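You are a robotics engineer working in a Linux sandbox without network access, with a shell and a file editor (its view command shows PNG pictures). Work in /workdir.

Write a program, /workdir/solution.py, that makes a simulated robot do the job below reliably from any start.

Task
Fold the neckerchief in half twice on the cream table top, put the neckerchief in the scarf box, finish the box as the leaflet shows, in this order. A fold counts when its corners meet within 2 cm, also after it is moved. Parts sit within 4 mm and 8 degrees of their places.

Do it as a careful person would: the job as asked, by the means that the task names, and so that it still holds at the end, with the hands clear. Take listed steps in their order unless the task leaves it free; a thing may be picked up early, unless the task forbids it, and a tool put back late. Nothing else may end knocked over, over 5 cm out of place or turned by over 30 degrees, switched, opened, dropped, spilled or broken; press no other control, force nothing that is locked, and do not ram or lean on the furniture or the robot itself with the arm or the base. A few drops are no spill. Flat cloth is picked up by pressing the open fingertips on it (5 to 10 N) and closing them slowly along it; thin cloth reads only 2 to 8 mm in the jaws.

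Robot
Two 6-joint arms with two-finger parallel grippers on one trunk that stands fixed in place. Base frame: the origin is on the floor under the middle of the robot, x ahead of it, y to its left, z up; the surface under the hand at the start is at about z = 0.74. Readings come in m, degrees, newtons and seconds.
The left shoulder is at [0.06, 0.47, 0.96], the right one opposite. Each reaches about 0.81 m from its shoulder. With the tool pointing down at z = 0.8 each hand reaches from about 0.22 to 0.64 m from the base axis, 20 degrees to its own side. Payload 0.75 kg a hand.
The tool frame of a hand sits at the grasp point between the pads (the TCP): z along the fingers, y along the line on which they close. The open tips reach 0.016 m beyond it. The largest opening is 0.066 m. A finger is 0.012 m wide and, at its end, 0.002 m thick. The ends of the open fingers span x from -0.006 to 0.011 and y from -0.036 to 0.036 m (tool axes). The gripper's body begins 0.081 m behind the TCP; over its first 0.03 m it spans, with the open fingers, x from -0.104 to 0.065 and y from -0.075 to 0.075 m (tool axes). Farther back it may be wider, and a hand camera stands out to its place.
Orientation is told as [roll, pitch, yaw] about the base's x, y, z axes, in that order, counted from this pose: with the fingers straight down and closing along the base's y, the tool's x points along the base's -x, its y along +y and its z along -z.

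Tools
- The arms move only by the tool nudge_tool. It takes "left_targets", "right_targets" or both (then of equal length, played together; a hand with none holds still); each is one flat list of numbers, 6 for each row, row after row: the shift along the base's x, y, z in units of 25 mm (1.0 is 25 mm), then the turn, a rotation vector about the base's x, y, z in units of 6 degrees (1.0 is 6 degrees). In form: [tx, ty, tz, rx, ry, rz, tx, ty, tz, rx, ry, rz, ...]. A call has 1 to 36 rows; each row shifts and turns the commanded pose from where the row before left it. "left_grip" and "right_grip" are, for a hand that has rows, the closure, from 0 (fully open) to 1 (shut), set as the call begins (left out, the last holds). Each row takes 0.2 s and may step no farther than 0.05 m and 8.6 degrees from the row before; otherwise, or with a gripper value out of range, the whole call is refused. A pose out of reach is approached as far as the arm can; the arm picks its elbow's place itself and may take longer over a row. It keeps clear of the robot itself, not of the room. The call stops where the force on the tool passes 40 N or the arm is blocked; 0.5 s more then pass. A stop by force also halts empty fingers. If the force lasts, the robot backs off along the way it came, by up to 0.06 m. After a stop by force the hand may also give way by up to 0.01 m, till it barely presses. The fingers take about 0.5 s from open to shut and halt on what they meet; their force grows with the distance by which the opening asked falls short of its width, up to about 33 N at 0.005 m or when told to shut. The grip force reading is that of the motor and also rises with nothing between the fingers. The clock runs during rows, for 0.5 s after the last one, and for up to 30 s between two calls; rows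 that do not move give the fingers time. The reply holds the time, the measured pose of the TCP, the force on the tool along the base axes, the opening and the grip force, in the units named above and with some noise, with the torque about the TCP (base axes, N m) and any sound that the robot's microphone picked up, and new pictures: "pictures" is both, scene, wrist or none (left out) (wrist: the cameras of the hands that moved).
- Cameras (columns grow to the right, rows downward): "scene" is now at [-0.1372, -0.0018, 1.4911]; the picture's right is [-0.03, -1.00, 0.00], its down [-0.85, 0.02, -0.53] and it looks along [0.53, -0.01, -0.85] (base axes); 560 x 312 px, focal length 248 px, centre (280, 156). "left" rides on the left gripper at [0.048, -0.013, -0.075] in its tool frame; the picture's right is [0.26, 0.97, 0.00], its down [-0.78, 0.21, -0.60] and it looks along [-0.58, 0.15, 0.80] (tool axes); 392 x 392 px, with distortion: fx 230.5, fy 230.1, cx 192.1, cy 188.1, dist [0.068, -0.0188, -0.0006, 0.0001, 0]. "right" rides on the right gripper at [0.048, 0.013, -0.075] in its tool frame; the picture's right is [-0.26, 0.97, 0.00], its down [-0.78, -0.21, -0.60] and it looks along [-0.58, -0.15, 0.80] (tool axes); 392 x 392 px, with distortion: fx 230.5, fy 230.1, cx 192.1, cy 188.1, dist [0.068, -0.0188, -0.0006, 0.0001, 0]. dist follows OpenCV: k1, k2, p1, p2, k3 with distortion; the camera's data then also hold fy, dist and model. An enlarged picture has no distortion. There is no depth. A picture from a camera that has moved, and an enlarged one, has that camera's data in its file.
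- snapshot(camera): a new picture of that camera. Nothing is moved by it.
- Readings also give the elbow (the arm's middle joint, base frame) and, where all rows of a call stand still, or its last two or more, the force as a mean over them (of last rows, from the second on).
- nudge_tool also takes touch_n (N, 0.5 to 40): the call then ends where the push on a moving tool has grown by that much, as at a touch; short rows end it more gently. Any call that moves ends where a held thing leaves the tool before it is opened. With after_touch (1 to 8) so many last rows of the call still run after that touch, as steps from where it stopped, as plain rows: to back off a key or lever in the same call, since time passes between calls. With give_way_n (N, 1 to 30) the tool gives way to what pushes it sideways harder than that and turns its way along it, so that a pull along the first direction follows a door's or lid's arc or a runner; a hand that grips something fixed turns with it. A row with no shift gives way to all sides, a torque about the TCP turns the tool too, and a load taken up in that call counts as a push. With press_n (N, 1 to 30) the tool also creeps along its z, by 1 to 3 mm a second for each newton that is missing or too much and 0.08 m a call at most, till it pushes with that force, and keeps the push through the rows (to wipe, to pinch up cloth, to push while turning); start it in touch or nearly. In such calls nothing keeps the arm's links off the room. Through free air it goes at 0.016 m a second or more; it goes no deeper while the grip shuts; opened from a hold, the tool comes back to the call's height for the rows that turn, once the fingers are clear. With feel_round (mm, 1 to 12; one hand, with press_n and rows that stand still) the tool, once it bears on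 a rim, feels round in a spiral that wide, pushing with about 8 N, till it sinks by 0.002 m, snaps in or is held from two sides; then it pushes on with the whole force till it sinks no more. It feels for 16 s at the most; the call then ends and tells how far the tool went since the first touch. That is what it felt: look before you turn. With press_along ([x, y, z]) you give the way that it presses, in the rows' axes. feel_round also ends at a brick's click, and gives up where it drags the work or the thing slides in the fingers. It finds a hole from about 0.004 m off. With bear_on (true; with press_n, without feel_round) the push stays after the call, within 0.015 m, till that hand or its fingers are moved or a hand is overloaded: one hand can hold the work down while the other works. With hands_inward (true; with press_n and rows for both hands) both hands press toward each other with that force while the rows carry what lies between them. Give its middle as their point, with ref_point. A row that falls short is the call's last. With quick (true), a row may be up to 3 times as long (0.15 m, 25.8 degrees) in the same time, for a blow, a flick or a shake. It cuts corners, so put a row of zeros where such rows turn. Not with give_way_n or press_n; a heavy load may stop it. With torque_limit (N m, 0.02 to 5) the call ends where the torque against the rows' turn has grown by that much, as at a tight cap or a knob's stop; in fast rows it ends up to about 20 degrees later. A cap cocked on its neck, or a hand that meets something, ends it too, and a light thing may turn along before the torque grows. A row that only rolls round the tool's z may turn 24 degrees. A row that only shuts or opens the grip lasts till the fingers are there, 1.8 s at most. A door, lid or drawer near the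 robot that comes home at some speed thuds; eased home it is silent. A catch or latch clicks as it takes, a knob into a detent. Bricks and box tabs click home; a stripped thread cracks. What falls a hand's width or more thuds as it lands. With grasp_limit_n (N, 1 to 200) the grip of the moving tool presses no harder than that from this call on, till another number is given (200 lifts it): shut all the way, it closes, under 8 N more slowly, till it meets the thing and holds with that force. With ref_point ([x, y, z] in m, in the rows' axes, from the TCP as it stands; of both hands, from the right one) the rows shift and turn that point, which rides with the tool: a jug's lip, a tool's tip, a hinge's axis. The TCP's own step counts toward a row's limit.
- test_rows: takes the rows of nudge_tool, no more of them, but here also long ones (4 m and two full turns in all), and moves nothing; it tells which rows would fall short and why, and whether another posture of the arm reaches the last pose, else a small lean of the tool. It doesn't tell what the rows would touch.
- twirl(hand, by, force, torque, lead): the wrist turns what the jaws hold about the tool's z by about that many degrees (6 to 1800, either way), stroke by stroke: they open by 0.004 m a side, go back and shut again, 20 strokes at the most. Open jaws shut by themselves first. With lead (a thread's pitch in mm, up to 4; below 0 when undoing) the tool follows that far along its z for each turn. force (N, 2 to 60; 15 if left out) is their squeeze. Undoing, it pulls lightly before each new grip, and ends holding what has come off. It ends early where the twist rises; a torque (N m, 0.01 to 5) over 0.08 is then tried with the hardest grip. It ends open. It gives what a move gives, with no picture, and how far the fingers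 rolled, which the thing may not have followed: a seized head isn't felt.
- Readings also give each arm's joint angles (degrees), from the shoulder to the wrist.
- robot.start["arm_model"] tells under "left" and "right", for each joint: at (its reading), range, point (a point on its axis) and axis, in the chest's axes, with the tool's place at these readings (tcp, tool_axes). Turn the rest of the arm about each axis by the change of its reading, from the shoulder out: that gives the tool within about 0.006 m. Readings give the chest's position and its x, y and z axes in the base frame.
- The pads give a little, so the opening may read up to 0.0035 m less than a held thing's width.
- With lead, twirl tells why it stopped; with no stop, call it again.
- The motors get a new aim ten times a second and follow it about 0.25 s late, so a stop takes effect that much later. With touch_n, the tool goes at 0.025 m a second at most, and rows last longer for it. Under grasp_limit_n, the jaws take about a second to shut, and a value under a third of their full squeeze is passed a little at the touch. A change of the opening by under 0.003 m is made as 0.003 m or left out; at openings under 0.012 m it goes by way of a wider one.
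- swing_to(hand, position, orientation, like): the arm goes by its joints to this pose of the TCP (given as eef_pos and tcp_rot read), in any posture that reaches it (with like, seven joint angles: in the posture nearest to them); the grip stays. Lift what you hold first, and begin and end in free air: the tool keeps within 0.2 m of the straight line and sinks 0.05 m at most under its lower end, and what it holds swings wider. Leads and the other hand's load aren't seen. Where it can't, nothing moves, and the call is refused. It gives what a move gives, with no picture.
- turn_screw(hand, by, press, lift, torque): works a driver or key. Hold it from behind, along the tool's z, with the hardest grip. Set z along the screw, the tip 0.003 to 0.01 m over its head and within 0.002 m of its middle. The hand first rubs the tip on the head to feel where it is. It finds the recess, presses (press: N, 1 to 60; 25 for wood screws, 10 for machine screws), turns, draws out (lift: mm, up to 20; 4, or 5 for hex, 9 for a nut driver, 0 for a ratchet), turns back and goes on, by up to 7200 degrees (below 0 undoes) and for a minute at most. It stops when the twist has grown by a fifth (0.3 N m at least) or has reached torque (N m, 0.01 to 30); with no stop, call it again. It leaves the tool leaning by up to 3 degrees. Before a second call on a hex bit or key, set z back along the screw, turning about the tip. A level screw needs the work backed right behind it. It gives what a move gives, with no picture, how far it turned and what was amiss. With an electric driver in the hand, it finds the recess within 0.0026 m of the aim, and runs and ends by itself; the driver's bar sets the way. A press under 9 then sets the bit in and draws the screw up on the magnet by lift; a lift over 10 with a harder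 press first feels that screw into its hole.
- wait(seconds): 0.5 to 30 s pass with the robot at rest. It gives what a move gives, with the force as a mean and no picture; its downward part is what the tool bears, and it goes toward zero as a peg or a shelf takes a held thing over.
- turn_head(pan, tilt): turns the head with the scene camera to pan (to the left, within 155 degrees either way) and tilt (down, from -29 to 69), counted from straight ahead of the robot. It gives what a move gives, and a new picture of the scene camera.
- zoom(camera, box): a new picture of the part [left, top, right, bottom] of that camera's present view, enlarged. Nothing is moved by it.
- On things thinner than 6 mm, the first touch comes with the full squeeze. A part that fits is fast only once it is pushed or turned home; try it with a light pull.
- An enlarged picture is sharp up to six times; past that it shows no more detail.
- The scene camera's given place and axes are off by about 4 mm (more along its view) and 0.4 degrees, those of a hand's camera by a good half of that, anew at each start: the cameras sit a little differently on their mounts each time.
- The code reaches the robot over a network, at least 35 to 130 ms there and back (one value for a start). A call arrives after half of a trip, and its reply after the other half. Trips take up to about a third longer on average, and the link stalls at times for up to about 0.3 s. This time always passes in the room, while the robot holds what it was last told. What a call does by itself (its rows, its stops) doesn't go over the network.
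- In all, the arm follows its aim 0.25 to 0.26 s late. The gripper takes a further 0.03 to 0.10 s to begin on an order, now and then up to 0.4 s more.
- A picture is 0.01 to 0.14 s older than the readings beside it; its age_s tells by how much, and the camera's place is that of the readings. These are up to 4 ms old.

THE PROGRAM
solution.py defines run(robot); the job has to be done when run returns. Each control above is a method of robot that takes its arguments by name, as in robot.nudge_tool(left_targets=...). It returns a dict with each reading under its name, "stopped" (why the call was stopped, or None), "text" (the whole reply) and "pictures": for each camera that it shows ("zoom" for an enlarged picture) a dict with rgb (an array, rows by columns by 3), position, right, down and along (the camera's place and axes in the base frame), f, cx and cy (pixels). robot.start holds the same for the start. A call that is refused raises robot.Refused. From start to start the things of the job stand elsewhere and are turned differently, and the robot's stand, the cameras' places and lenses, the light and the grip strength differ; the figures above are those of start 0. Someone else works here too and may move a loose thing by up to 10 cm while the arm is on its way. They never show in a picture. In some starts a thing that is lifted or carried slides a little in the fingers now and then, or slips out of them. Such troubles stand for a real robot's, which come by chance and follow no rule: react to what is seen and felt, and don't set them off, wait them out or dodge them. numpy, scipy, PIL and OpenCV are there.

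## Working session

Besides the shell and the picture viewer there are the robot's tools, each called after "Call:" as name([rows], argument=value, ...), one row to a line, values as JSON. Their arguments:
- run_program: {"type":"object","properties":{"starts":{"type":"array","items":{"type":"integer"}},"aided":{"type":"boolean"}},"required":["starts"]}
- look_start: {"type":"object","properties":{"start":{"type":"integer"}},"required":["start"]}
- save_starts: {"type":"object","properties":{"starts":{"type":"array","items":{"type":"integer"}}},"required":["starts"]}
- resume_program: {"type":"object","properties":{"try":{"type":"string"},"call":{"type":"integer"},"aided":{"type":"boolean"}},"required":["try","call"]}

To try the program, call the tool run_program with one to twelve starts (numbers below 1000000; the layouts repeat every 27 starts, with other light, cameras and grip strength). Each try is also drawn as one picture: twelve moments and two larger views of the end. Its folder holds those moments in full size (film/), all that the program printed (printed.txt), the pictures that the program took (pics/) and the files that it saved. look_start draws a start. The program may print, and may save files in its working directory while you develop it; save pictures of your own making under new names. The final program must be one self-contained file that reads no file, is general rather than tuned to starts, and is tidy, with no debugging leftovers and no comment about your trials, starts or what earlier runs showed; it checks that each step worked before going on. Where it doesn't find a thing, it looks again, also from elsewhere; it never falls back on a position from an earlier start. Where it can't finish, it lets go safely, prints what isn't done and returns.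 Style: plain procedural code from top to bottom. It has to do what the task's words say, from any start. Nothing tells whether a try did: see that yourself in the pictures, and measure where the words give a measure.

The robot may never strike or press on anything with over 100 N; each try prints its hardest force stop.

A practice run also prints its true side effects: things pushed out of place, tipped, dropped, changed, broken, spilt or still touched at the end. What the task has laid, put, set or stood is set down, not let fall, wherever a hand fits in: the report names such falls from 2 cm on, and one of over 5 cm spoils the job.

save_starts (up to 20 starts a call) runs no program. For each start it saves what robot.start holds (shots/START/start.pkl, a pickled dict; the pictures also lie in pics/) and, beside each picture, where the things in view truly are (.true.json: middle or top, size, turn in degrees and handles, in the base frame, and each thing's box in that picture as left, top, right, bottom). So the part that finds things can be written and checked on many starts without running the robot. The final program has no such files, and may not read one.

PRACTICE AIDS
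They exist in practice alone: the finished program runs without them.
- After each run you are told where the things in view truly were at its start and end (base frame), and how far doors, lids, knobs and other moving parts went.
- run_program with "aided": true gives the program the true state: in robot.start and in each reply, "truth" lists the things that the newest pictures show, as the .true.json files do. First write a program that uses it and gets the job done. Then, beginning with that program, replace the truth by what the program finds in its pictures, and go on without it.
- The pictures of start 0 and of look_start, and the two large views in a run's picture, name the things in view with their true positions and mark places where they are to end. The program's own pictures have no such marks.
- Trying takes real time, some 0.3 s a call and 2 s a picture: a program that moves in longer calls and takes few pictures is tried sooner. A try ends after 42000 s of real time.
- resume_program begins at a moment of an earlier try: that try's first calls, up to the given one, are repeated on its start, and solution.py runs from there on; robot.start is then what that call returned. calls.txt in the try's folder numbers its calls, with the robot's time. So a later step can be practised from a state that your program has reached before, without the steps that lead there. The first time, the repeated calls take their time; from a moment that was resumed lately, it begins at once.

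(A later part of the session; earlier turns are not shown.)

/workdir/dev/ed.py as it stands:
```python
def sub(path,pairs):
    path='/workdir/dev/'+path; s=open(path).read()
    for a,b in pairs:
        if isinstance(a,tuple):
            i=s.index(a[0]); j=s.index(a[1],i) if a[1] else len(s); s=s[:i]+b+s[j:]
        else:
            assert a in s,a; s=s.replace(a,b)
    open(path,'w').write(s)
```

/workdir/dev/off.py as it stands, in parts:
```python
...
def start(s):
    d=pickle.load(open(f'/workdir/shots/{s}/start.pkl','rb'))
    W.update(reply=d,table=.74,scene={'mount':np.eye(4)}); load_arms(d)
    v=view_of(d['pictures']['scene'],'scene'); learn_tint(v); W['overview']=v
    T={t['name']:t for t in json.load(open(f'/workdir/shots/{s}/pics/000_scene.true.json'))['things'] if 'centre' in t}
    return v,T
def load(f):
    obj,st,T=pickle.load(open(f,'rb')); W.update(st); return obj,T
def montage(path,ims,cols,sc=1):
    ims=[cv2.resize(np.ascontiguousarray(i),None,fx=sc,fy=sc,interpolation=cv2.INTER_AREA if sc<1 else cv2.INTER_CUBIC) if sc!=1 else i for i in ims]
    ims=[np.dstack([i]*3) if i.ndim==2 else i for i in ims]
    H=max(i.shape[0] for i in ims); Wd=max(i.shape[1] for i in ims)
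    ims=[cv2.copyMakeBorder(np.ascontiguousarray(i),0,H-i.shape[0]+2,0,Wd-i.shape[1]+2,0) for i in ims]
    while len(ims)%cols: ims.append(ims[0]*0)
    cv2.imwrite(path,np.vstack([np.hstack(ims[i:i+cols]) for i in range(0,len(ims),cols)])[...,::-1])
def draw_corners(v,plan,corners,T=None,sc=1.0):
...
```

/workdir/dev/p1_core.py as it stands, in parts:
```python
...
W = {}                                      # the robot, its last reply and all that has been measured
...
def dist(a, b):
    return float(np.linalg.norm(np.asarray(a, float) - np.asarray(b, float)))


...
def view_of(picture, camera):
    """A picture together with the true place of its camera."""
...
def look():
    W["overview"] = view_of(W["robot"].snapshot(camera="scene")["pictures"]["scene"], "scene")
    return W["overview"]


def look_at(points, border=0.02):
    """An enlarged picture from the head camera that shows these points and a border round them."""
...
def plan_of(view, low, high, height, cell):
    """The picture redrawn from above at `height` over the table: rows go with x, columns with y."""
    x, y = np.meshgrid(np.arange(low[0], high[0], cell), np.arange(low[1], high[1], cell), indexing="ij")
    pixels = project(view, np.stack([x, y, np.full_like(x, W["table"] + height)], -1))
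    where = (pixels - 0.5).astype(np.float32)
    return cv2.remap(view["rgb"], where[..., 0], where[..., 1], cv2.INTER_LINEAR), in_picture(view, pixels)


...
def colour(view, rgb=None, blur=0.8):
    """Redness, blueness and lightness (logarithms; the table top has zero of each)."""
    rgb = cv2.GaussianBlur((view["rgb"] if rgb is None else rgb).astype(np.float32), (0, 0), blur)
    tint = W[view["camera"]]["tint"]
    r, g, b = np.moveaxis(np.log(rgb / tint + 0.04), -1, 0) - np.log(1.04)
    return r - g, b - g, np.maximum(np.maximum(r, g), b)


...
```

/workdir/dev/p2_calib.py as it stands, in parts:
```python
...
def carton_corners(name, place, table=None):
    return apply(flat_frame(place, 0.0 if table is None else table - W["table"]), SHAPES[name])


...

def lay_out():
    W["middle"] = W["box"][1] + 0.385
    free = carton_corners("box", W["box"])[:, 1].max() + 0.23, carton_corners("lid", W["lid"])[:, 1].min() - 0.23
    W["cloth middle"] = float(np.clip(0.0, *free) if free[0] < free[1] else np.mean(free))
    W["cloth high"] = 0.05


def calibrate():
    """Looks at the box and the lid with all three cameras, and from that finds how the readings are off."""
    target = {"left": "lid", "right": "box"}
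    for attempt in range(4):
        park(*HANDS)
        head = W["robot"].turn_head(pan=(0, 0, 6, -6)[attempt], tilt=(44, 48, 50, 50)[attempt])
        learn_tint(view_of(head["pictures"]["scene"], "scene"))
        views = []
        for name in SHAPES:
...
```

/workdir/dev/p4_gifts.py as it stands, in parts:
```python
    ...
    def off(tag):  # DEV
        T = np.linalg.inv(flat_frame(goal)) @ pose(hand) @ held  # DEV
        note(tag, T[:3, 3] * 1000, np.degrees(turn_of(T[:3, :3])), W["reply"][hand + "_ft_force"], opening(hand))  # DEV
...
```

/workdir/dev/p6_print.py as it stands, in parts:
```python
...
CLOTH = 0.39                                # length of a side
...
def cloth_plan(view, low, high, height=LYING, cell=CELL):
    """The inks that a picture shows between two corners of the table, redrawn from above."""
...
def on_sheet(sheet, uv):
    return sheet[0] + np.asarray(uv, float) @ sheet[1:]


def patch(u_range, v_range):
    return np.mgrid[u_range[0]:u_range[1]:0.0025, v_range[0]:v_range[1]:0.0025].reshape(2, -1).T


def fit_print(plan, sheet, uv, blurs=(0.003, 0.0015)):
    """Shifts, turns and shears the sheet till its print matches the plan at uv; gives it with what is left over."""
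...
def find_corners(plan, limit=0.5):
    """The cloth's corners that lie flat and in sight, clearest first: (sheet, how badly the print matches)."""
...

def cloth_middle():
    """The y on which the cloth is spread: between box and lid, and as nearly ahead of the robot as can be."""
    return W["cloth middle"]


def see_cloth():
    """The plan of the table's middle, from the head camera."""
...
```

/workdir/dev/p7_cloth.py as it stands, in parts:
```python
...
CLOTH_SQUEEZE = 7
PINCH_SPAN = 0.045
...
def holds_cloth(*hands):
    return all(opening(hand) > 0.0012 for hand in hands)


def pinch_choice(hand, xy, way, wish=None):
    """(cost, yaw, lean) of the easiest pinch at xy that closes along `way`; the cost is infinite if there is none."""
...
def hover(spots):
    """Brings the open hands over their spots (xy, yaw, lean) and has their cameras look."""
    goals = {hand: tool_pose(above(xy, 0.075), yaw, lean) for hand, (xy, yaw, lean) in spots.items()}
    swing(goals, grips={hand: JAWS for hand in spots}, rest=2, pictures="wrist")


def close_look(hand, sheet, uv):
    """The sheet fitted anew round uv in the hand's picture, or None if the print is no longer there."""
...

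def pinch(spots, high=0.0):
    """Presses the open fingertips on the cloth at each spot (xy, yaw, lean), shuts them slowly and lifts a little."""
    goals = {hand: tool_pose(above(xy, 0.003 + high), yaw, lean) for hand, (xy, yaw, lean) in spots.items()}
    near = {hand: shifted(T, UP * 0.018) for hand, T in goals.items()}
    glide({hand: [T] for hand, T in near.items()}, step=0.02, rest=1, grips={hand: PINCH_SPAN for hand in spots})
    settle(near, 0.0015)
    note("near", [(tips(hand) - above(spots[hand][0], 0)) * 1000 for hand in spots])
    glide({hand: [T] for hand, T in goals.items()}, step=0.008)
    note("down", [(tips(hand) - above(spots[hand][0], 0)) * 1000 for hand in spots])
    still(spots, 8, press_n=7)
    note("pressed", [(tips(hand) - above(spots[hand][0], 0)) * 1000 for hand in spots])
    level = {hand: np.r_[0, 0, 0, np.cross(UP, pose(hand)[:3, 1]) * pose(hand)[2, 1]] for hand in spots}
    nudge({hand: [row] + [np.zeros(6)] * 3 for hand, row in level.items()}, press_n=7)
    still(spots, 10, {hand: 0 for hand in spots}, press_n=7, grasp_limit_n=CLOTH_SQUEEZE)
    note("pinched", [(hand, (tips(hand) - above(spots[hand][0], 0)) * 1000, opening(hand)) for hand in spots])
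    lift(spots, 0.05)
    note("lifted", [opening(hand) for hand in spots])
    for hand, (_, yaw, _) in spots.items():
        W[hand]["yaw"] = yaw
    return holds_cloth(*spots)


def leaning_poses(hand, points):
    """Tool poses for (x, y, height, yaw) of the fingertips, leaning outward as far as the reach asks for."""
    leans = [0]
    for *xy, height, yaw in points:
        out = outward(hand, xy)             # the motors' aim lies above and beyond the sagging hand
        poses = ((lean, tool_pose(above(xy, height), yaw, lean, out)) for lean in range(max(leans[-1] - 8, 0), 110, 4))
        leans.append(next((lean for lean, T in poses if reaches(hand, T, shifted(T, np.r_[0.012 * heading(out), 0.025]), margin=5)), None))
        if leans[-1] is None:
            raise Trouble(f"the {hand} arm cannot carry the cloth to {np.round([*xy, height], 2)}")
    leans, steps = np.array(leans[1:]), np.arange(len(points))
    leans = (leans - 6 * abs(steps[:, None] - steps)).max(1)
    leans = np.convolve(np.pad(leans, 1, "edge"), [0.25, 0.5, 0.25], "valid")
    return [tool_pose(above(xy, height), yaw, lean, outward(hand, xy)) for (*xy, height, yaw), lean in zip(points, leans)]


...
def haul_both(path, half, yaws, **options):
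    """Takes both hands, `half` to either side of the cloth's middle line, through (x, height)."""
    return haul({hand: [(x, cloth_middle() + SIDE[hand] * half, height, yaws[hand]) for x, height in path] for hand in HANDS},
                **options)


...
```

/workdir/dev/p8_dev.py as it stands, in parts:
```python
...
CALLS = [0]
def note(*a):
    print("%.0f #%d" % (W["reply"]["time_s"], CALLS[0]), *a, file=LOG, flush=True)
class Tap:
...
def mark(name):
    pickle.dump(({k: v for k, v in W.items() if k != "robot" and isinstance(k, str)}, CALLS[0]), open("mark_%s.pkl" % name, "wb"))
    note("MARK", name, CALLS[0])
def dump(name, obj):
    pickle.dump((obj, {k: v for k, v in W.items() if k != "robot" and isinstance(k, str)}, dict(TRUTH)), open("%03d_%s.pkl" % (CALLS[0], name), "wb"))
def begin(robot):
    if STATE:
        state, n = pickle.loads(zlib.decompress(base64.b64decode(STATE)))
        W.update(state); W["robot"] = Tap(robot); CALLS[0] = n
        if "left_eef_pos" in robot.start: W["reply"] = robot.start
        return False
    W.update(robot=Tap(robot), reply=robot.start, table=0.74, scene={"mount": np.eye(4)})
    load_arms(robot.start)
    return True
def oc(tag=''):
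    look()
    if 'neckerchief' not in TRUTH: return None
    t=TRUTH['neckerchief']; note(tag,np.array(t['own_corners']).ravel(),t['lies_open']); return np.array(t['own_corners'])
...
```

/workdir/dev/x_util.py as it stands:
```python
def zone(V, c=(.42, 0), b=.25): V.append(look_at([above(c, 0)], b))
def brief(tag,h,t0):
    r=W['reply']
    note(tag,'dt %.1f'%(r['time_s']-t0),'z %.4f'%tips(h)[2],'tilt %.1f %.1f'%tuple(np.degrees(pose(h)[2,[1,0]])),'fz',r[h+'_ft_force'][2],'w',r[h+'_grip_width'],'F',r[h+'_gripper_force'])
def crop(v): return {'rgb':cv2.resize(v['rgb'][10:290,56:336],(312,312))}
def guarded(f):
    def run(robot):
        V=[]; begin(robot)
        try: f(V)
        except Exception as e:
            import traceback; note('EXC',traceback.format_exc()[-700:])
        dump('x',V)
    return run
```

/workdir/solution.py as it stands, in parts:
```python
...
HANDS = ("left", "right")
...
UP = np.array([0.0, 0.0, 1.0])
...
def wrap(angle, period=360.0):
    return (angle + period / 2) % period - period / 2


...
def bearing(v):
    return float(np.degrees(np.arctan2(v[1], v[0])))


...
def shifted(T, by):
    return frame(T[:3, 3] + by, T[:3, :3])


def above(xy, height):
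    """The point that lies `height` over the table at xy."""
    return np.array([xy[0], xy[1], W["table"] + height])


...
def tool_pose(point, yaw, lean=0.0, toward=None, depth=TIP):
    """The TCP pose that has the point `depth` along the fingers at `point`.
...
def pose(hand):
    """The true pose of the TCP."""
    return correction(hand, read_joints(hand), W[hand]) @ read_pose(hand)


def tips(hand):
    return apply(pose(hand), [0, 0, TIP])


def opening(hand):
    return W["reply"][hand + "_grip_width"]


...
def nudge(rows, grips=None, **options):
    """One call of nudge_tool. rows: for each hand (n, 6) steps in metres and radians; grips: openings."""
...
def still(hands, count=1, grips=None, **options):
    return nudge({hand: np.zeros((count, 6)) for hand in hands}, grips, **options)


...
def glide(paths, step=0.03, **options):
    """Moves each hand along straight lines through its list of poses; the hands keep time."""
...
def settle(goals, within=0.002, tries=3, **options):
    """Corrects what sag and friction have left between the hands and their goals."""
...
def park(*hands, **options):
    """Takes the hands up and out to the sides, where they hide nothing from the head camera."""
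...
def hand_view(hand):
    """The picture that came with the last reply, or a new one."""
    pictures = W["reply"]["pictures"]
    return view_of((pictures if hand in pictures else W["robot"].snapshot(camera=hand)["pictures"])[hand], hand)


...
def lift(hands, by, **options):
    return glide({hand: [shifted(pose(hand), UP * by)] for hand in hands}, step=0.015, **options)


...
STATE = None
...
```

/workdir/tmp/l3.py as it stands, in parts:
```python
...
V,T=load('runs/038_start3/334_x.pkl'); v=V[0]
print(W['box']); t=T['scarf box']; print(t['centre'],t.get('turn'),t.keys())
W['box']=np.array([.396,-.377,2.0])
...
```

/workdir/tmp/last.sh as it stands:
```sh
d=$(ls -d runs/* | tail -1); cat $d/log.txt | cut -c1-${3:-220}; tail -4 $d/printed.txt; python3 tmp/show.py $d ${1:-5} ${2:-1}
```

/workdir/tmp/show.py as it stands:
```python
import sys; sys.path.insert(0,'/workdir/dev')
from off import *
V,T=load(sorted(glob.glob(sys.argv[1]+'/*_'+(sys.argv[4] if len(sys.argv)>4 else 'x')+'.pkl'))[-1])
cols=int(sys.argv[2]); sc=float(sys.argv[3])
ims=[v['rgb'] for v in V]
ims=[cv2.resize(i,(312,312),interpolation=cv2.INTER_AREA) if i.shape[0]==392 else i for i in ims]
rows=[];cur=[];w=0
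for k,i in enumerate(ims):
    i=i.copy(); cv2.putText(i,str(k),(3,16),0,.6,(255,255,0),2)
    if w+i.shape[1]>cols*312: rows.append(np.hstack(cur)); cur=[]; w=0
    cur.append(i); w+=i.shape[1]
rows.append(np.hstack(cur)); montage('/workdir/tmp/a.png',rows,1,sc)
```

View /workdir/tmp/a.png

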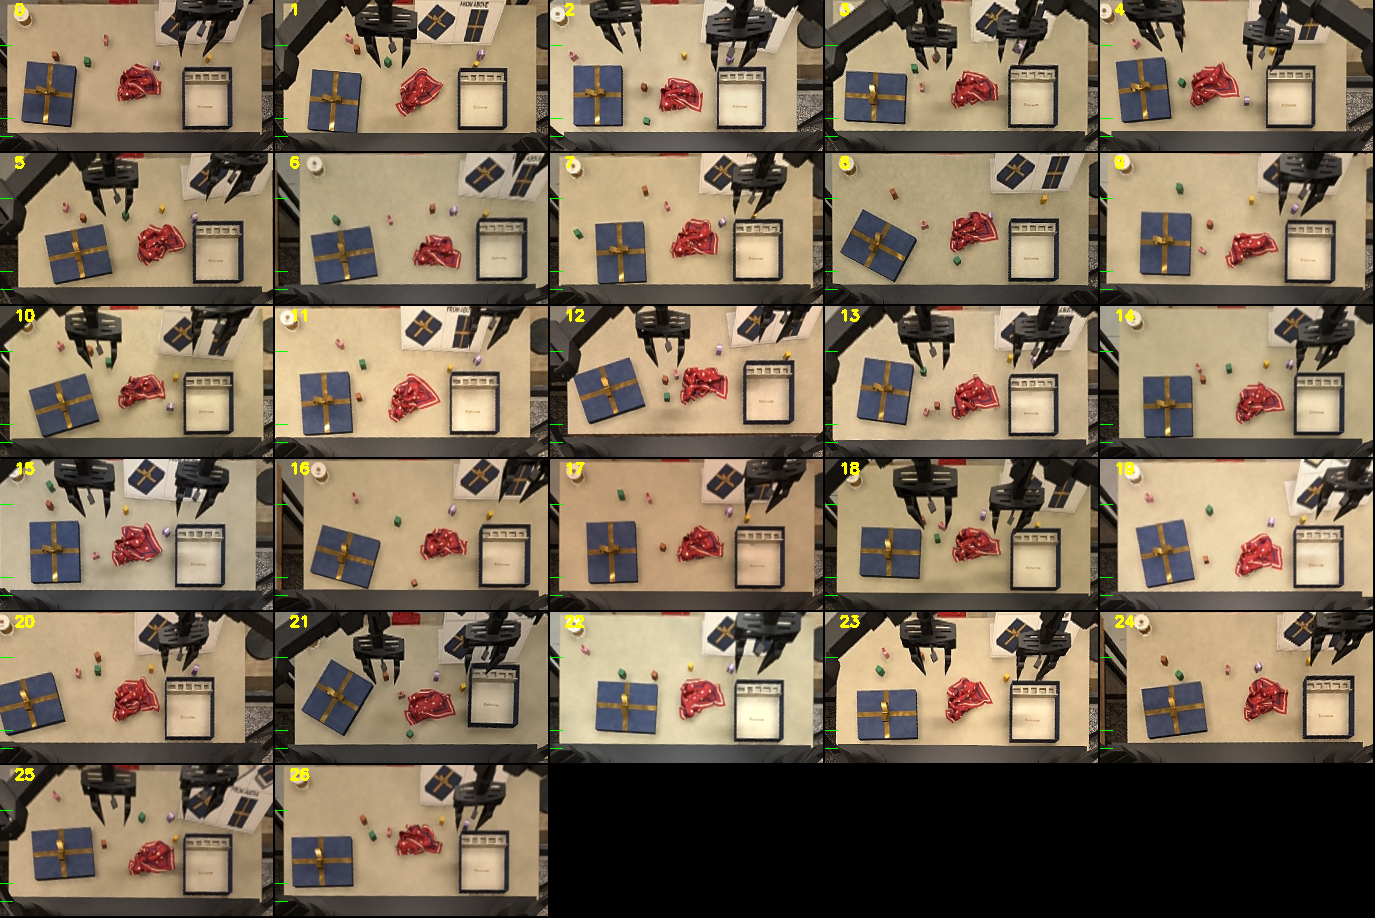

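```bash
cd /workdir; cat > tmp/e.py <<'E'
import sys; sys.path.insert(0,'/workdir/dev')
from ed import sub
sub('p2_calib.py',[(('def lay_out():','def calibrate'),'''def lay_out():
    """Notes where the table begins, and the y on which the cloth is spread: between box and lid, ahead of the robot."""
    W["middle"] = W["box"][1] + 0.385
    free = carton_corners("box", W["box"])[:, 1].max() + 0.23, carton_corners("lid", W["lid"])[:, 1].min() - 0.23
    W["cloth middle"] = float(np.clip(0.0, *free) if free[0] < free[1] else np.mean(free))
    W["cloth high"] = 0.05
    view = look()
    red, blue, light = colour(view, plan_of(view, (0.2, W["middle"] - 0.2), (0.3, W["middle"] + 0.3), 0.0, 0.004)[0])
    cream = ((np.hypot(red, blue) < 0.12) & (light > -0.4)).mean(1) > 0.3
    W["near"] = 0.2 + 0.004 * int(np.flatnonzero(np.r_[True, ~cream[:-5]]).max())


'''),("            lay_out()\n            look()\n","            lay_out()\n")])
sub('p6_print.py',[('def cloth_middle():','''NODES = np.linspace(0.03, CLOTH - 0.03, 7)  # the print is followed from node to node


def node_patch(node):
    return patch(*np.clip(NODES[list(node), None] + [-0.045, 0.045], [0.006, 0.08], [CLOTH - 0.08, CLOTH - 0.006]))


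def follow_print(plan, corner):
    """How the cloth lies as far as its print can be followed from a corner: a sheet for each node (i, j)."""
    sheets, waiting, tried = {}, [(0.0, (0, 0), corner)], []
    while waiting:
        waiting.sort(key=lambda entry: -entry[0])
        _, node, guess = waiting.pop()
        if node in sheets or tried.count(node) > 1:
            continue
        tried.append(node)
        sheet, miss = fit_print(plan, guess, node_patch(node), (0.004, 0.002))
        uv = NODES[list(node)]
        if miss < 0.3 and dist(on_sheet(sheet, uv), on_sheet(guess, uv)) < 0.01 and abs(sheet[1] @ sheet[2]) < 0.45:
            sheets[node] = sheet
            waiting += [(miss, (node[0] + i, node[1] + j), sheet) for i, j in ((1, 0), (0, 1), (-1, 0), (0, -1))
                        if 0 <= node[0] + i < len(NODES) and 0 <= node[1] + j < len(NODES)]
    return sheets


def flat_part(plan):
    """The largest part of the cloth that can be followed from one of its corners."""
    best = {}
    for corner, _ in find_corners(plan, 0.4):
        if all(dist(on_sheet(sheet, NODES[list(node)]), corner[0]) > 0.06 for node, sheet in best.items()):
            best = max(best, follow_print(plan, corner), key=len)
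    return best


def cloth_middle():''')])
E
python3 tmp/e.py; cat >> dev/off.py <<'E'
def draw_nodes(v,plan,sheets,T=None,sc=1.0):
    im=draw_corners(v,plan,[],T,sc); lo=plan['low']; c=.0015/sc
    def px(p): q=(np.asarray(p)[:2]-lo)/c; return (int(im.shape[1]-1-q[1]),int(im.shape[0]-1-q[0]))
    for n,sh in sheets.items():
        p=on_sheet(sh,NODES[list(n)])
        for k in (1,2): cv2.line(im,px(p-.012*sh[k]),px(p+.012*sh[k]),(0,255,0),1)
    return im
E
cat > tmp/t3.py <<'E'
import sys,time; sys.path.insert(0,'/workdir/dev')
from off import *
ims=[]
for d in ['045_start0','045_start16','046_start4','046_start5','046_start9','046_start19']:
    f=sorted(glob.glob(f'runs/{d}/*_x.pkl'))[-1]
    V,T=load(f); v=V[-1]
    plan=cloth_plan(v,(.2,cloth_middle()-.3),(.72,cloth_middle()+.3)); t=time.time()
    s=flat_part(plan); print(d,len(s),time.time()-t)
    im=draw_nodes(v,plan,s,T,1.15); cv2.putText(im,d,(3,16),0,.6,(255,255,0),2); ims.append(im)
montage('tmp/a.png',ims,3)
r=[]
for s in range(40):
    v,T=start(s); globals()['look']=lambda:v
    import off; off.look=lambda:v
    d=json.load(open(f'shots/{s}/pics/000_scene.true.json'))['things']
    b=[x for x in d if x['name']=='scarf box'][0]; l=[x for x in d if 'lid' in x['name']][0]
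    W['box']=np.r_[b.get('centre',b.get('top'))[:2],0]; W['lid']=np.r_[l.get('centre',l.get('top'))[:2],0]
    lay_out(); r.append((s,round(W['near'],3)))
print(r)
E
python3 tmp/t3.py
```

```text
045_start0 33 2.4623630046844482
045_start16 24 2.259202480316162
046_start4 27 2.221205472946167
046_start5 17 1.927461862564087
046_start9 32 2.44913387298584
046_start19 49 2.5308406352996826
[(0, 0.22), (1, 0.22), (2, 0.224), (3, 0.228), (4, 0.228), (5, 0.212), (6, 0.228), (7, 0.224), (8, 0.224), (9, 0.22), (10, 0.224), (11, 0.224), (12, 0.248), (13, 0.212), (14, 0.22), (15, 0.228), (16, 0.228), (17, 0.22), (18, 0.212), (19, 0.22), (20, 0.228), (21, 0.22), (22, 0.22), (23, 0.216), (24, 0.232), (25, 0.22), (26, 0.228), (27, 0.228), (28, 0.232), (29, 0.22), (30, 0.216), (31, 0.224), (32, 0.22), (33, 0.224), (34, 0.216), (35, 0.22), (36, 0.224), (37, 0.212), (38, 0.22), (39, 0.248)]
```

View /workdir/tmp/a.png

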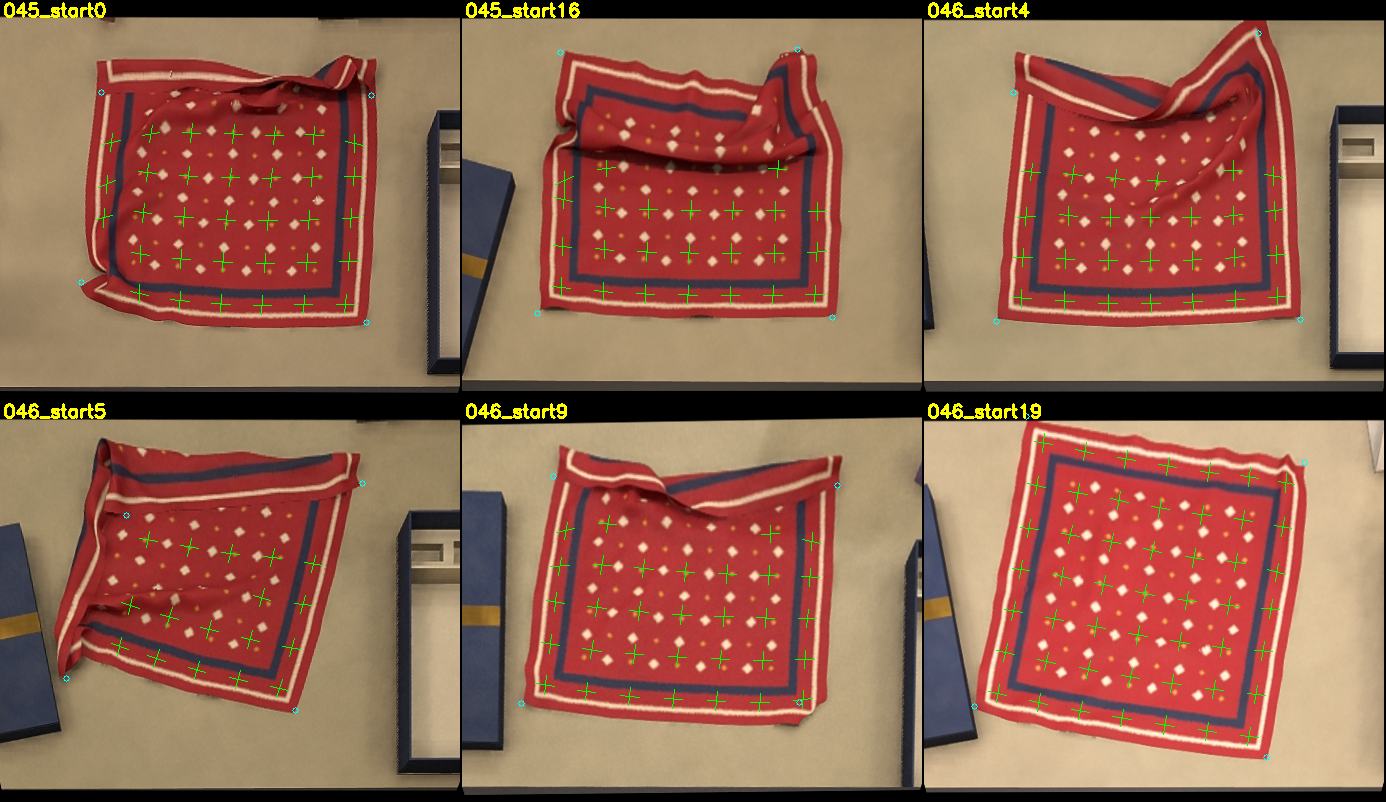

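```bash
cd /workdir; cat > tmp/e.py <<'E'
import sys; sys.path.insert(0,'/workdir/dev')
from ed import sub
sub('p6_print.py',[('def cloth_middle():','''def by_edges(sheets):
    """The same sheets four times, told from each edge in turn; the next edge begins where this one ends."""
    edges = [sheets]
    for _ in range(3):
        edges.append({(j, len(NODES) - 1 - i): np.array([on_sheet(sheet, (CLOTH, 0)), sheet[2], -sheet[1]])
                      for (i, j), sheet in edges[-1].items()})
    return edges


def cloth_middle():''')])
sub('p7_cloth.py',[(('def pinch(spots','def leaning_poses'),'''def pinch(spots, high=0.0):
    """Presses the open fingertips on the cloth at each spot (xy, yaw, lean), shuts them slowly and lifts a little."""
    goals = {hand: tool_pose(above(xy, 0.002 + high), yaw, lean) for hand, (xy, yaw, lean) in spots.items()}
    for room, step in ((0.018, 0.02), (0.006, 0.008)):
        near = {hand: shifted(T, UP * room) for hand, T in goals.items()}
        glide({hand: [T] for hand, T in near.items()}, step=step, rest=1, grips={hand: PINCH_SPAN for hand in spots})
        settle(near, 0.0015, 2)
    note("near", [(tips(hand) - above(spots[hand][0], 0)) * 1000 for hand in spots])
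    glide({hand: [T] for hand, T in goals.items()}, step=0.008)
    note("down", [(tips(hand) - above(spots[hand][0], 0)) * 1000 for hand in spots])
    still(spots, 8, press_n=7)
    note("pressed", [(tips(hand) - above(spots[hand][0], 0)) * 1000 for hand in spots])
    level = {hand: np.r_[0, 0, 0, np.cross(UP, pose(hand)[:3, 1]) * pose(hand)[2, 1]] for hand in spots}
    nudge({hand: [row] + [np.zeros(6)] * 3 for hand, row in level.items()}, press_n=7)
    peek("pressed", spots)
    still(spots, 10, {hand: 0 for hand in spots}, press_n=7, grasp_limit_n=CLOTH_SQUEEZE)
    note("pinched", [(hand, (tips(hand) - above(spots[hand][0], 0)) * 1000, opening(hand)) for hand in spots])
    peek("pinched", spots)
    lift(spots, 0.05)
    note("lifted", [opening(hand) for hand in spots])
    for hand, (_, yaw, _) in spots.items():
        W[hand]["yaw"] = yaw
    return holds_cloth(*spots)


''')])
E
python3 tmp/e.py; cat >> dev/p8_dev.py <<'E'
PEEK=[0]
def peek(tag,hands):
    if PEEK[0]:
        for h in hands: dump("peek_%s_%s"%(tag,h),hand_view(h))
def meet(tag):
    c=oc(tag)
    if c is not None:
        d=sorted((round(1000*dist(c[i],c[j])),i,j) for i in range(4) for j in range(i)); note(tag,'MEET',d[:2],'max',d[-1][0])
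    return c
E
cat > dev/p7b_fold.py <<'E'


# ---------------------------------------------------------------- folding

MIDDLE_HOLD = np.array([CLOTH / 2, 0.014])
MIDDLE_PATCH = patch((CLOTH / 2 - 0.05, CLOTH / 2 + 0.05), (0.006, 0.09))


def ahead():
    """How much farther off than usual the table begins."""
    return max(W["near"] - 0.222, 0.0)


def pinch_pair(sheets, hold, uv):
    """Each hand pinches its sheet at `hold`, closing along the edge, after a close look at the print round uv."""
    spots = {}
    for hand, sheet in sheets.items():
        xy = on_sheet(sheet, hold)
        spots[hand] = (xy, *pinch_choice(hand, xy, sheet[1], bearing(sheet[2]) if hold is MIDDLE_HOLD else None)[1:])
    hover(spots)
    for hand, sheet in sheets.items():
        sheet = close_look(hand, sheet, uv)
        if sheet is None:
            return False
        spots[hand] = (on_sheet(sheet, hold), *spots[hand][1:])
    note("pair", spots)
    return pinch(spots)


def middle_holds(edges):
    """The sheets at the middles of two opposite edges, for the left and the right hand; None if there are none."""
    choices = []
    for left, right in zip(edges, edges[2:] + edges[:2]):
        if (3, 0) in left and (3, 0) in right:
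            sheets = {"left": left[3, 0], "right": right[3, 0]}
            across = on_sheet(sheets["left"], MIDDLE_HOLD) - on_sheet(sheets["right"], MIDDLE_HOLD)
            cost = sum(pinch_choice(hand, on_sheet(sheet, MIDDLE_HOLD), sheet[1], bearing(sheet[2]))[0] for hand, sheet in sheets.items())
            if cost < 4 and abs(bearing(across) - 90) < 50:
                choices.append((cost, sheets))
    return min(choices, key=lambda choice: choice[0], default=(0, None))[1]


def first_fold(sheets):
    """Lifts the cloth by the middles of two edges, so that it hangs double, and lays it down away from the robot."""
    if not pinch_pair(sheets, MIDDLE_HOLD, MIDDLE_PATCH):
        return False
    yaws = {hand: W[hand]["yaw"] - wrap(W[hand]["yaw"] - 90, 180) for hand in HANDS}
    x = ahead()
    if not haul_both([(np.mean([tips(hand)[0] for hand in HANDS]) - 0.05, 0.2), (x + 0.2, 0.24)], 0.182, yaws, pace=0.02, rest=6):
        return False
    mark("hangA")
    if not haul_both([(x + 0.22, 0.225), (x + 0.28, 0.185), (x + 0.445, 0.015)], 0.182, yaws, pace=0.02, rest=1):
        return False
    still(HANDS, 3, {hand: 0.03 for hand in HANDS})
    glide({hand: [shifted(pose(hand), [0.03, 0, 0.003]), shifted(pose(hand), [0.035, 0, 0.07])] for hand in HANDS}, step=0.012)
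    return True
E
cat > dev/m_x.py <<'E'
@guarded
def run(V):
    lay_out(); PEEK[0]=1
    plan=see_cloth(); V.append(plan['view'])
    sheets=middle_holds(by_edges(flat_part(plan)))
    ok=first_fold(sheets); note('ok',ok)
    park(*HANDS); meet('fold1'); V.append(see_cloth()['view']); mark('fold1')
E
cat > dev/build.py <<'E'
"""build.py main_file [mark.pkl] : concatenates dev/p*.py + main into solution.py"""
import sys,glob,zlib,base64,pickle
parts=sorted(glob.glob('/workdir/dev/p[1-7]*.py'))+['/workdir/dev/p8_dev.py']
src=''.join(open(p).read() for p in parts)
st={}
for f in sys.argv[2:]:
    b=open(f,'rb').read(); s,n=pickle.loads(b); print(f.split('/')[-2],'resume at call',n)
    s={k:v for k,v in s.items() if k!='overview'}; s['reply']={k:v for k,v in s['reply'].items() if k!='pictures'}
    st[tuple(s['reply']['left_joint angles'])+(s['reply']['time_s'],)]=base64.b64encode(zlib.compress(pickle.dumps((s,n)))).decode()
src+="STATE = %r\n"%st+open("/workdir/dev/x_util.py").read()+open(sys.argv[1]).read()
compile(src,'solution.py','exec')
open('/workdir/solution.py','w').write(src)
E
python3 - <<'E'
import sys; sys.path.insert(0,'/workdir/dev')
from ed import sub
sub('p8_dev.py',[(("    if STATE:","    W.update(robot=Tap"),'''    if STATE:
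        st = robot.start
        key = min(STATE, key=lambda k: abs(k[-1] - st.get("time_s", k[-1])) + (np.abs(np.array(k[:-1]) - st["left_joint angles"]).sum() if "left_joint angles" in st else 0))
        state, n = pickle.loads(zlib.decompress(base64.b64decode(STATE[key])))
        W.update(state); W["robot"] = Tap(robot); CALLS[0] = n; W["reply"]["pictures"] = {}
        if "left_eef_pos" in robot.start: W["reply"] = robot.start
        note("resumed", n, list(st)[:6]); look()
        return False
''')])
E
python3 dev/build.py dev/m_x.py runs/046_start19/mark_pass1.pkl runs/046_start4/mark_pass1.pkl runs/046_start9/mark_pass1.pkl runs/045_start0/mark_pass1.pkl; tail -3 runs/046_start19/calls.txt; grep -n "14[3-6]" runs/046_start19/calls.txt | head
```

```text
046_start19 resume at call 145
046_start4 resume at call 139
046_start9 resume at call 146
045_start0 resume at call 126
143 277.2 s nudge_tool
144 277.4 s snapshot
145 277.4 s zoom
84:84 144.1 s nudge_tool
85:85 145.4 s nudge_tool
86:86 146.4 s nudge_tool
143:143 277.2 s nudge_tool
144:144 277.4 s snapshot
145:145 277.4 s zoom
```

Call:
resume_program(try="046_start19", call=145, aided=true)

```text
start 19: the program ran to its end; ended at 324 s after 26 calls; force stops 0; side effects: none; picture: runs/047_start19/film.png
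truly, at the start (base frame, m): neckerchief middle [0.389, -0.093, 0.758], its own corners [[0.377, -0.002, 0.741], [0.346, -0.112, 0.741], [0.334, -0.251, 0.741], [0.467, -0.023, 0.741]], 25% lying open; cream table top top [0.56, -0.05, 0.74], turned -90.0 degrees; scarf box top [0.359, -0.435, 0.744], turned -90.0 degrees; scarf box lid middle [0.416, 0.382, 0.766], turned -80.0 degrees; scent bottle middle [0.715, 0.47, 0.756], turned -85.0 degrees; cedar block middle [0.382, 0.162, 0.755], turned -165.0 degrees; ring case middle [0.647, 0.144, 0.755], turned 137.0 degrees; guest soap middle [0.582, -0.187, 0.754], turned -100.0 degrees; lip balm middle [0.594, -0.357, 0.754], turned -74.0 degrees; scarf box middle [0.39, -0.435, 0.76], turned -90.0 degrees
truly, at the end (base frame, m): neckerchief middle [0.359, -0.001, 0.743], its own corners [[0.269, 0.202, 0.741], [0.34, 0.185, 0.741], [0.343, -0.202, 0.741], [0.247, -0.174, 0.741]], 49% lying open; cream table top top [0.56, -0.05, 0.74], turned -90.0 degrees; scarf box top [0.359, -0.435, 0.744], turned -90.0 degrees; scarf box lid middle [0.416, 0.382, 0.766], turned -80.0 degrees; scent bottle middle [0.715, 0.47, 0.756], turned -85.0 degrees; cedar block middle [0.305, 0.549, 0.755], turned -90.0 degrees; ring case middle [0.622, 0.473, 0.755], turned -180.0 degrees; guest soap middle [0.601, -0.411, 0.754], turned -90.0 degrees; lip balm middle [0.596, -0.464, 0.754], turned -91.0 degrees; scarf box middle [0.39, -0.435, 0.76], turned -90.0 degrees
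```

Call:
resume_program(try="046_start4", call=139, aided=true)

```text
start 4: the program ran to its end; ended at 322 s after 26 calls; force stops 0; side effects: none; picture: runs/048_start4/film.png
truly, at the start (base frame, m): neckerchief middle [0.447, 0.159, 0.759], its own corners [[0.431, 0.244, 0.741], [0.391, 0.153, 0.741], [0.406, -0.017, 0.741], [0.509, 0.177, 0.741]], 27% lying open; cream table top top [0.56, 0.1, 0.74], turned -90.0 degrees; scarf box top [0.36, -0.285, 0.744], turned -90.0 degrees; scarf box lid middle [0.432, 0.501, 0.766], turned -84.0 degrees; scent bottle middle [0.682, 0.542, 0.756], turned -42.0 degrees; cedar block middle [0.743, 0.293, 0.755], turned 9.0 degrees; ring case middle [0.47, 0.294, 0.755], turned 60.0 degrees; guest soap middle [0.376, -0.054, 0.754], turned -178.0 degrees; lip balm middle [0.645, -0.189, 0.754], turned 58.0 degrees; scarf box middle [0.39, -0.285, 0.76], turned -90.0 degrees
truly, at the end (base frame, m): neckerchief middle [0.362, 0.069, 0.743], its own corners [[0.267, 0.268, 0.741], [0.274, 0.262, 0.741], [0.277, -0.127, 0.741], [0.261, -0.12, 0.741]], 49% lying open; cream table top top [0.56, 0.1, 0.74], turned -90.0 degrees; scarf box top [0.36, -0.285, 0.744], turned -90.0 degrees; scarf box lid middle [0.432, 0.501, 0.766], turned -84.0 degrees; scent bottle middle [0.682, 0.542, 0.756], turned -42.0 degrees; cedar block middle [0.743, 0.293, 0.755], turned 9.0 degrees; ring case middle [0.318, 0.685, 0.755], turned 135.0 degrees; guest soap middle [0.376, -0.481, 0.754], turned 90.0 degrees; lip balm middle [0.577, -0.46, 0.754], turned 0.0 degrees
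```

```bash
cd /workdir; for d in $(ls -d runs/* | tail -2); do echo $d; cut -c1-240 $d/log.txt; done
```

```text
runs/047_start19
277 #145 resumed 145 ['stopped', 'text', 'time_s', 'left_eef_pos', 'left_tcp_rot', 'left_ft_force']
286 #149 close look left [-1.589 -0.156] 0.03
286 #149 close look right [ 3.885 -2.035] 0.02
286 #149 pair {'left': (array([0.509, 0.182]), -100.8038913499631, np.int64(0)), 'right': (array([ 0.454, -0.175]), 80.06880302157698, np.int64(0))}
292 #154 near [array([ 0.662, -0.204,  8.202]), array([1.254, 0.293, 8.281])]
292 #155 down [array([-0.14 ,  0.084,  0.944]), array([-0.156, -1.666,  2.274])]
295 #156 pressed [array([ 1.229, -0.446, -0.279]), array([ 0.425, -1.56 ,  2.106])]
302 #160 pinched [('left', array([ 2.353, -0.837, -0.285]), 0.0027), ('right', array([ 3.226, -0.485,  1.979]), 0.0021)]
304 #163 lifted [0.002, 0.0021]
310 #164 MARK hangA 164
319 #167 ok True
324 #170 fold1 [ 0.269  0.202  0.741  0.34   0.185  0.741  0.343 -0.202  0.741  0.247 -0.174  0.741] 0.49
324 #170 fold1 MEET [(73, 1, 0), (100, 3, 2)] max 411
324 #171 MARK fold1 171
runs/048_start4
274 #139 resumed 139 ['stopped', 'text', 'time_s', 'left_eef_pos', 'left_tcp_rot', 'left_ft_force']
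282 #143 close look left [-1.91   0.199] 0.03
282 #143 close look right [-3.03  -0.266] 0.03
282 #143 pair {'left': (array([0.501, 0.245]), -96.8910604828595, np.int64(0)), 'right': (array([ 0.498, -0.103]), 91.69794850846547, np.int64(0))}
288 #148 near [array([-0.105,  0.058,  7.525]), array([1.049, 0.117, 9.129])]
289 #149 down [array([ 1.055, -1.16 ,  4.171]), array([-0.135, -0.98 ,  1.699])]
292 #150 pressed [array([ 3.036, -2.369,  0.622]), array([1.817, 0.379, 1.235])]
299 #154 pinched [('left', array([ 4.837, -5.76 ,  0.261]), 0.0022), ('right', array([4.272, 2.873, 1.41 ]), 0.0077)]
300 #157 lifted [0.0022, 0.0022]
307 #158 MARK hangA 158
316 #161 ok True
322 #164 fold1 [ 0.267  0.268  0.741  0.274  0.262  0.741  0.277 -0.127  0.741  0.261 -0.12   0.741] 0.49
322 #164 fold1 MEET [(9, 1, 0), (17, 3, 2)] max 395
322 #165 MARK fold1 165
```

```bash
cd /workdir; cat > tmp/t5.py <<'E'
import sys,time; sys.path.insert(0,'/workdir/dev')
from off import *
ims=[]
for d in sys.argv[1:]:
    f=sorted(glob.glob(f'runs/{d}/*_x.pkl'))[-1]
    V,T=load(f); v=V[-1]
    plan=cloth_plan(v,(.2,cloth_middle()-.25),(.55,cloth_middle()+.25))
    ims.append(draw_corners(v,plan,[],T,1.2))
    for f in sorted(glob.glob(f'runs/{d}/*_peek_*.pkl')):
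        v,_=load(f); ims.append(cv2.resize(v['rgb'],(280,280)))
montage('tmp/a.png',ims,5,.85)
E
python3 tmp/t5.py 047_start19 048_start4; ls runs/047_start19/film
```

```text
00_0s.png
01_19s.png
02_48s.png
03_67s.png
04_86s.png
05_112s.png
06_136s.png
07_171s.png
08_212s.png
09_256s.png
10_292s.png
11_324s.png
```

View /workdir/tmp/a.png

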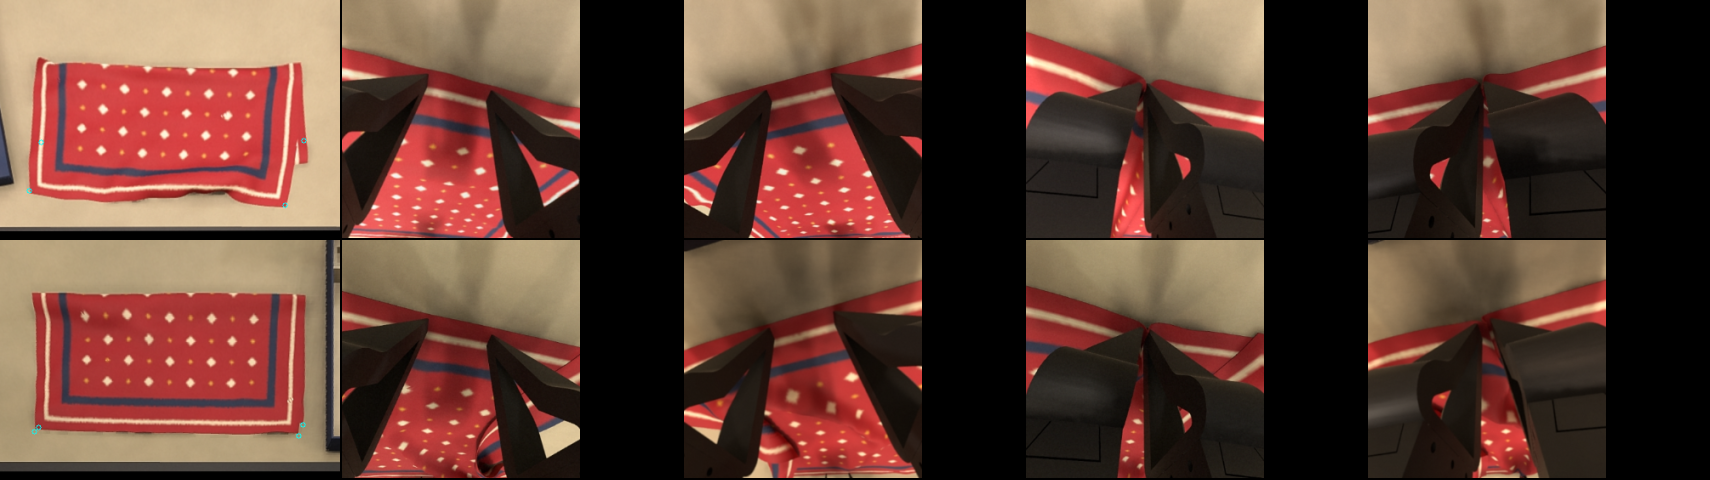

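```bash
cd /workdir
cat > dev/m_x.py <<'E'
@guarded
def run(V):
    yaws={h:W[h]['yaw'] for h in HANDS}
    def pics(tag):
        oc(tag); note([tips(h) for h in HANDS])
        V.append({'rgb':cv2.resize(look_at([above((.3,cloth_middle()),.1)],.25)['rgb'][:,124:436],(312,312))})
        for h in HANDS: V.append({'rgb':cv2.resize(view_of(W['robot'].snapshot(camera=h)['pictures'][h],h)['rgb'],(312,312))})
    pics('hang')
    haul_both([(.2,.31)],.182,yaws,pace=.02,rest=6); pics('high')
    paths={'old':[(.2,.24),(.22,.225),(.28,.185),(.445,.015)],
           'comb':[(.2,.24),(.22,.225),(.32,.185),(.37,.15),(.42,.1),(.475,.015)],
           'comb2':[(.2,.21),(.3,.19),(.36,.16),(.42,.1),(.475,.015)]}
    for name,pace in (('old',.02),('comb',.02),('comb2',.02),('comb',.04)):
        haul_both(paths[name],.182,yaws,pace=pace,rest=1); meet(name)
        haul_both([(.35,.2),(.2,.31)],.182,yaws,pace=.03,rest=6)
E
python3 dev/build.py dev/m_x.py runs/047_start19/mark_hangA.pkl runs/048_start4/mark_hangA.pkl
```

```text
047_start19 resume at call 164
048_start4 resume at call 158
```

Call:
resume_program(try="047_start19", call=164, aided=true)

```text
start 19: the program ran to its end; ended at 354 s after 22 calls; force stops 0; side effects: neckerchief is still touched; picture: runs/049_start19/film.png
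truly, at the start (base frame, m): neckerchief middle [0.389, -0.093, 0.758], its own corners [[0.377, -0.002, 0.741], [0.346, -0.112, 0.741], [0.334, -0.251, 0.741], [0.467, -0.023, 0.741]], 25% lying open; cream table top top [0.56, -0.05, 0.74], turned -90.0 degrees; scarf box top [0.359, -0.435, 0.744], turned -90.0 degrees; scarf box lid middle [0.416, 0.382, 0.766], turned -80.0 degrees; scent bottle middle [0.715, 0.47, 0.756], turned -85.0 degrees; cedar block middle [0.382, 0.162, 0.755], turned -165.0 degrees; ring case middle [0.647, 0.144, 0.755], turned 137.0 degrees; guest soap middle [0.582, -0.187, 0.754], turned -100.0 degrees; lip balm middle [0.594, -0.357, 0.754], turned -74.0 degrees; scarf box middle [0.39, -0.435, 0.76], turned -90.0 degrees
truly, at the end (base frame, m): neckerchief middle [0.214, -0.003, 0.951], its own corners [[0.203, 0.204, 0.87], [0.238, 0.18, 0.872], [0.218, -0.21, 0.884], [0.214, -0.183, 0.85]], 11% lying open; cream table top top [0.56, -0.05, 0.74], turned -90.0 degrees; scarf box top [0.359, -0.435, 0.744], turned -90.0 degrees; scarf box lid middle [0.416, 0.382, 0.766], turned -80.0 degrees; cedar block middle [0.305, 0.549, 0.755], turned -90.0 degrees; ring case middle [0.622, 0.473, 0.755], turned -180.0 degrees; lip balm middle [0.596, -0.464, 0.754], turned -91.0 degrees
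```

```bash
cd /workdir; sh tmp/last.sh 3 1
```

```text
310 #164 resumed 164 ['stopped', 'text', 'time_s', 'left_eef_pos', 'left_tcp_rot', 'left_ft_force']
310 #166 hang [ 0.226  0.204  0.821  0.232  0.181  0.823  0.23  -0.207  0.829  0.217 -0.18   0.795] 0.11
310 #166 [array([0.212, 0.177, 0.998]), array([ 0.211, -0.181,  0.994])]
313 #171 high [ 0.208  0.201  0.872  0.22   0.18   0.873  0.211 -0.21   0.88   0.203 -0.183  0.847] 0.1
313 #171 [array([0.201, 0.179, 1.048]), array([ 0.2  , -0.187,  1.045])]
319 #176 old [ 0.269  0.201  0.741  0.34   0.181  0.741  0.287 -0.191  0.755  0.253 -0.182  0.741] 0.49
319 #176 old MEET [(38, 3, 2), (74, 1, 0)] max 393
330 #179 comb [ 0.31   0.205  0.741  0.382  0.183  0.741  0.328 -0.203  0.741  0.289 -0.177  0.741] 0.5
330 #179 comb MEET [(47, 3, 2), (75, 1, 0)] max 408
341 #182 comb2 [ 0.306  0.203  0.741  0.383  0.181  0.741  0.313 -0.201  0.741  0.283 -0.176  0.741] 0.49
341 #182 comb2 MEET [(39, 3, 2), (80, 1, 0)] max 404
349 #185 comb [ 0.319  0.209  0.741  0.388  0.184  0.741  0.374 -0.196  0.741  0.288 -0.173  0.741] 0.48
349 #185 comb MEET [(73, 1, 0), (89, 3, 2)] max 409
```

View /workdir/tmp/a.png

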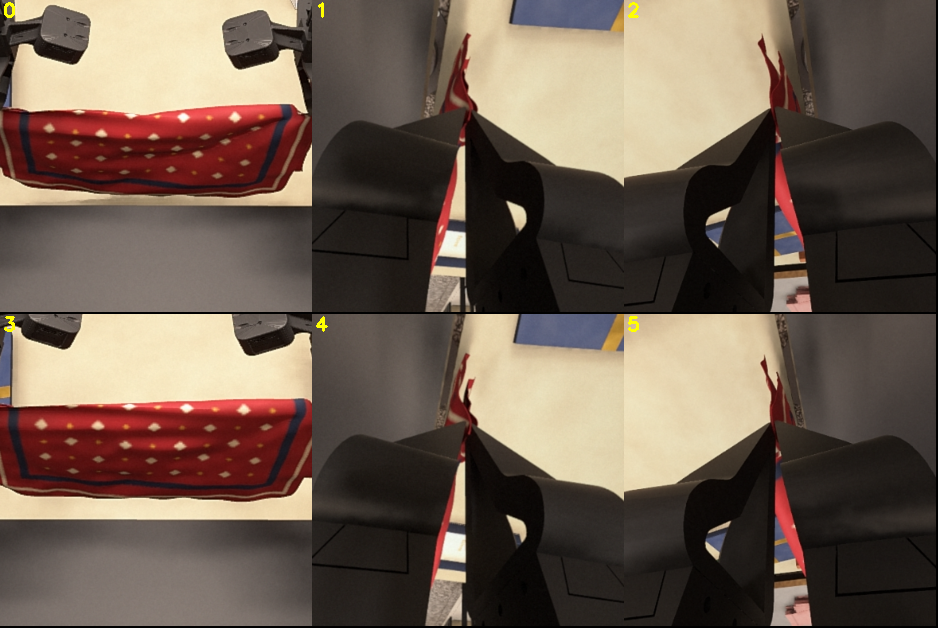

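```bash
cd /workdir
cut -c1-200 runs/033_start1/log.txt | head -40; python3 tmp/show.py runs/033_start1 5 0.9
```

```text
313 #163  [ 0.263  0.163  0.741  0.314  0.124  0.741  0.269 -0.229  0.741  0.262 -0.222  0.741] 0.49
325 #168 level dt 2.2 z 0.7428 tilt 7.7 0.1 fz 6.0 w 0.0404 F 0.3
325 #168 MARK down 168
327 #169 step dt 2.3 z 0.7429 tilt 7.5 -0.2 fz 5.6 w 0.0406 F 1.0
327 #169 moved [ 0.005 -0.003  0.   ]
330 #170 step dt 2.7 z 0.7430 tilt 7.6 -0.9 fz 6.2 w 0.0401 F 0.8
330 #170 moved [ 0.017 -0.005  0.   ]
332 #171 step dt 2.5 z 0.7428 tilt 7.4 -0.9 fz 5.0 w 0.0399 F 0.6
332 #171 moved [ 0.027 -0.005 -0.   ]
332 #172 pushed [ 0.263  0.163  0.741  0.314  0.124  0.741  0.269 -0.229  0.741  0.262 -0.222  0.741] 0.49
334 #173 level dt 4.1 z 0.7409 tilt 1.8 -0.8 fz 7.8 w 0.0393 F 0.0
339 #174 shut dt 5.0 z 0.7413 tilt 2.3 -1.8 fz 9.0 w 0.0116 F 8.5
339 #175 pinched [ 0.256  0.142  0.741  0.313  0.116  0.741  0.268 -0.226  0.741  0.26  -0.215  0.741] 0.45
341 #176 up [ 0.306 -0.024  0.764] [0.2, 1.2, -4.5] 0.0029 7.9
341 #177 up [ 0.255  0.152  0.741  0.312  0.121  0.741  0.263 -0.217  0.741  0.255 -0.201  0.741] 0.45
```

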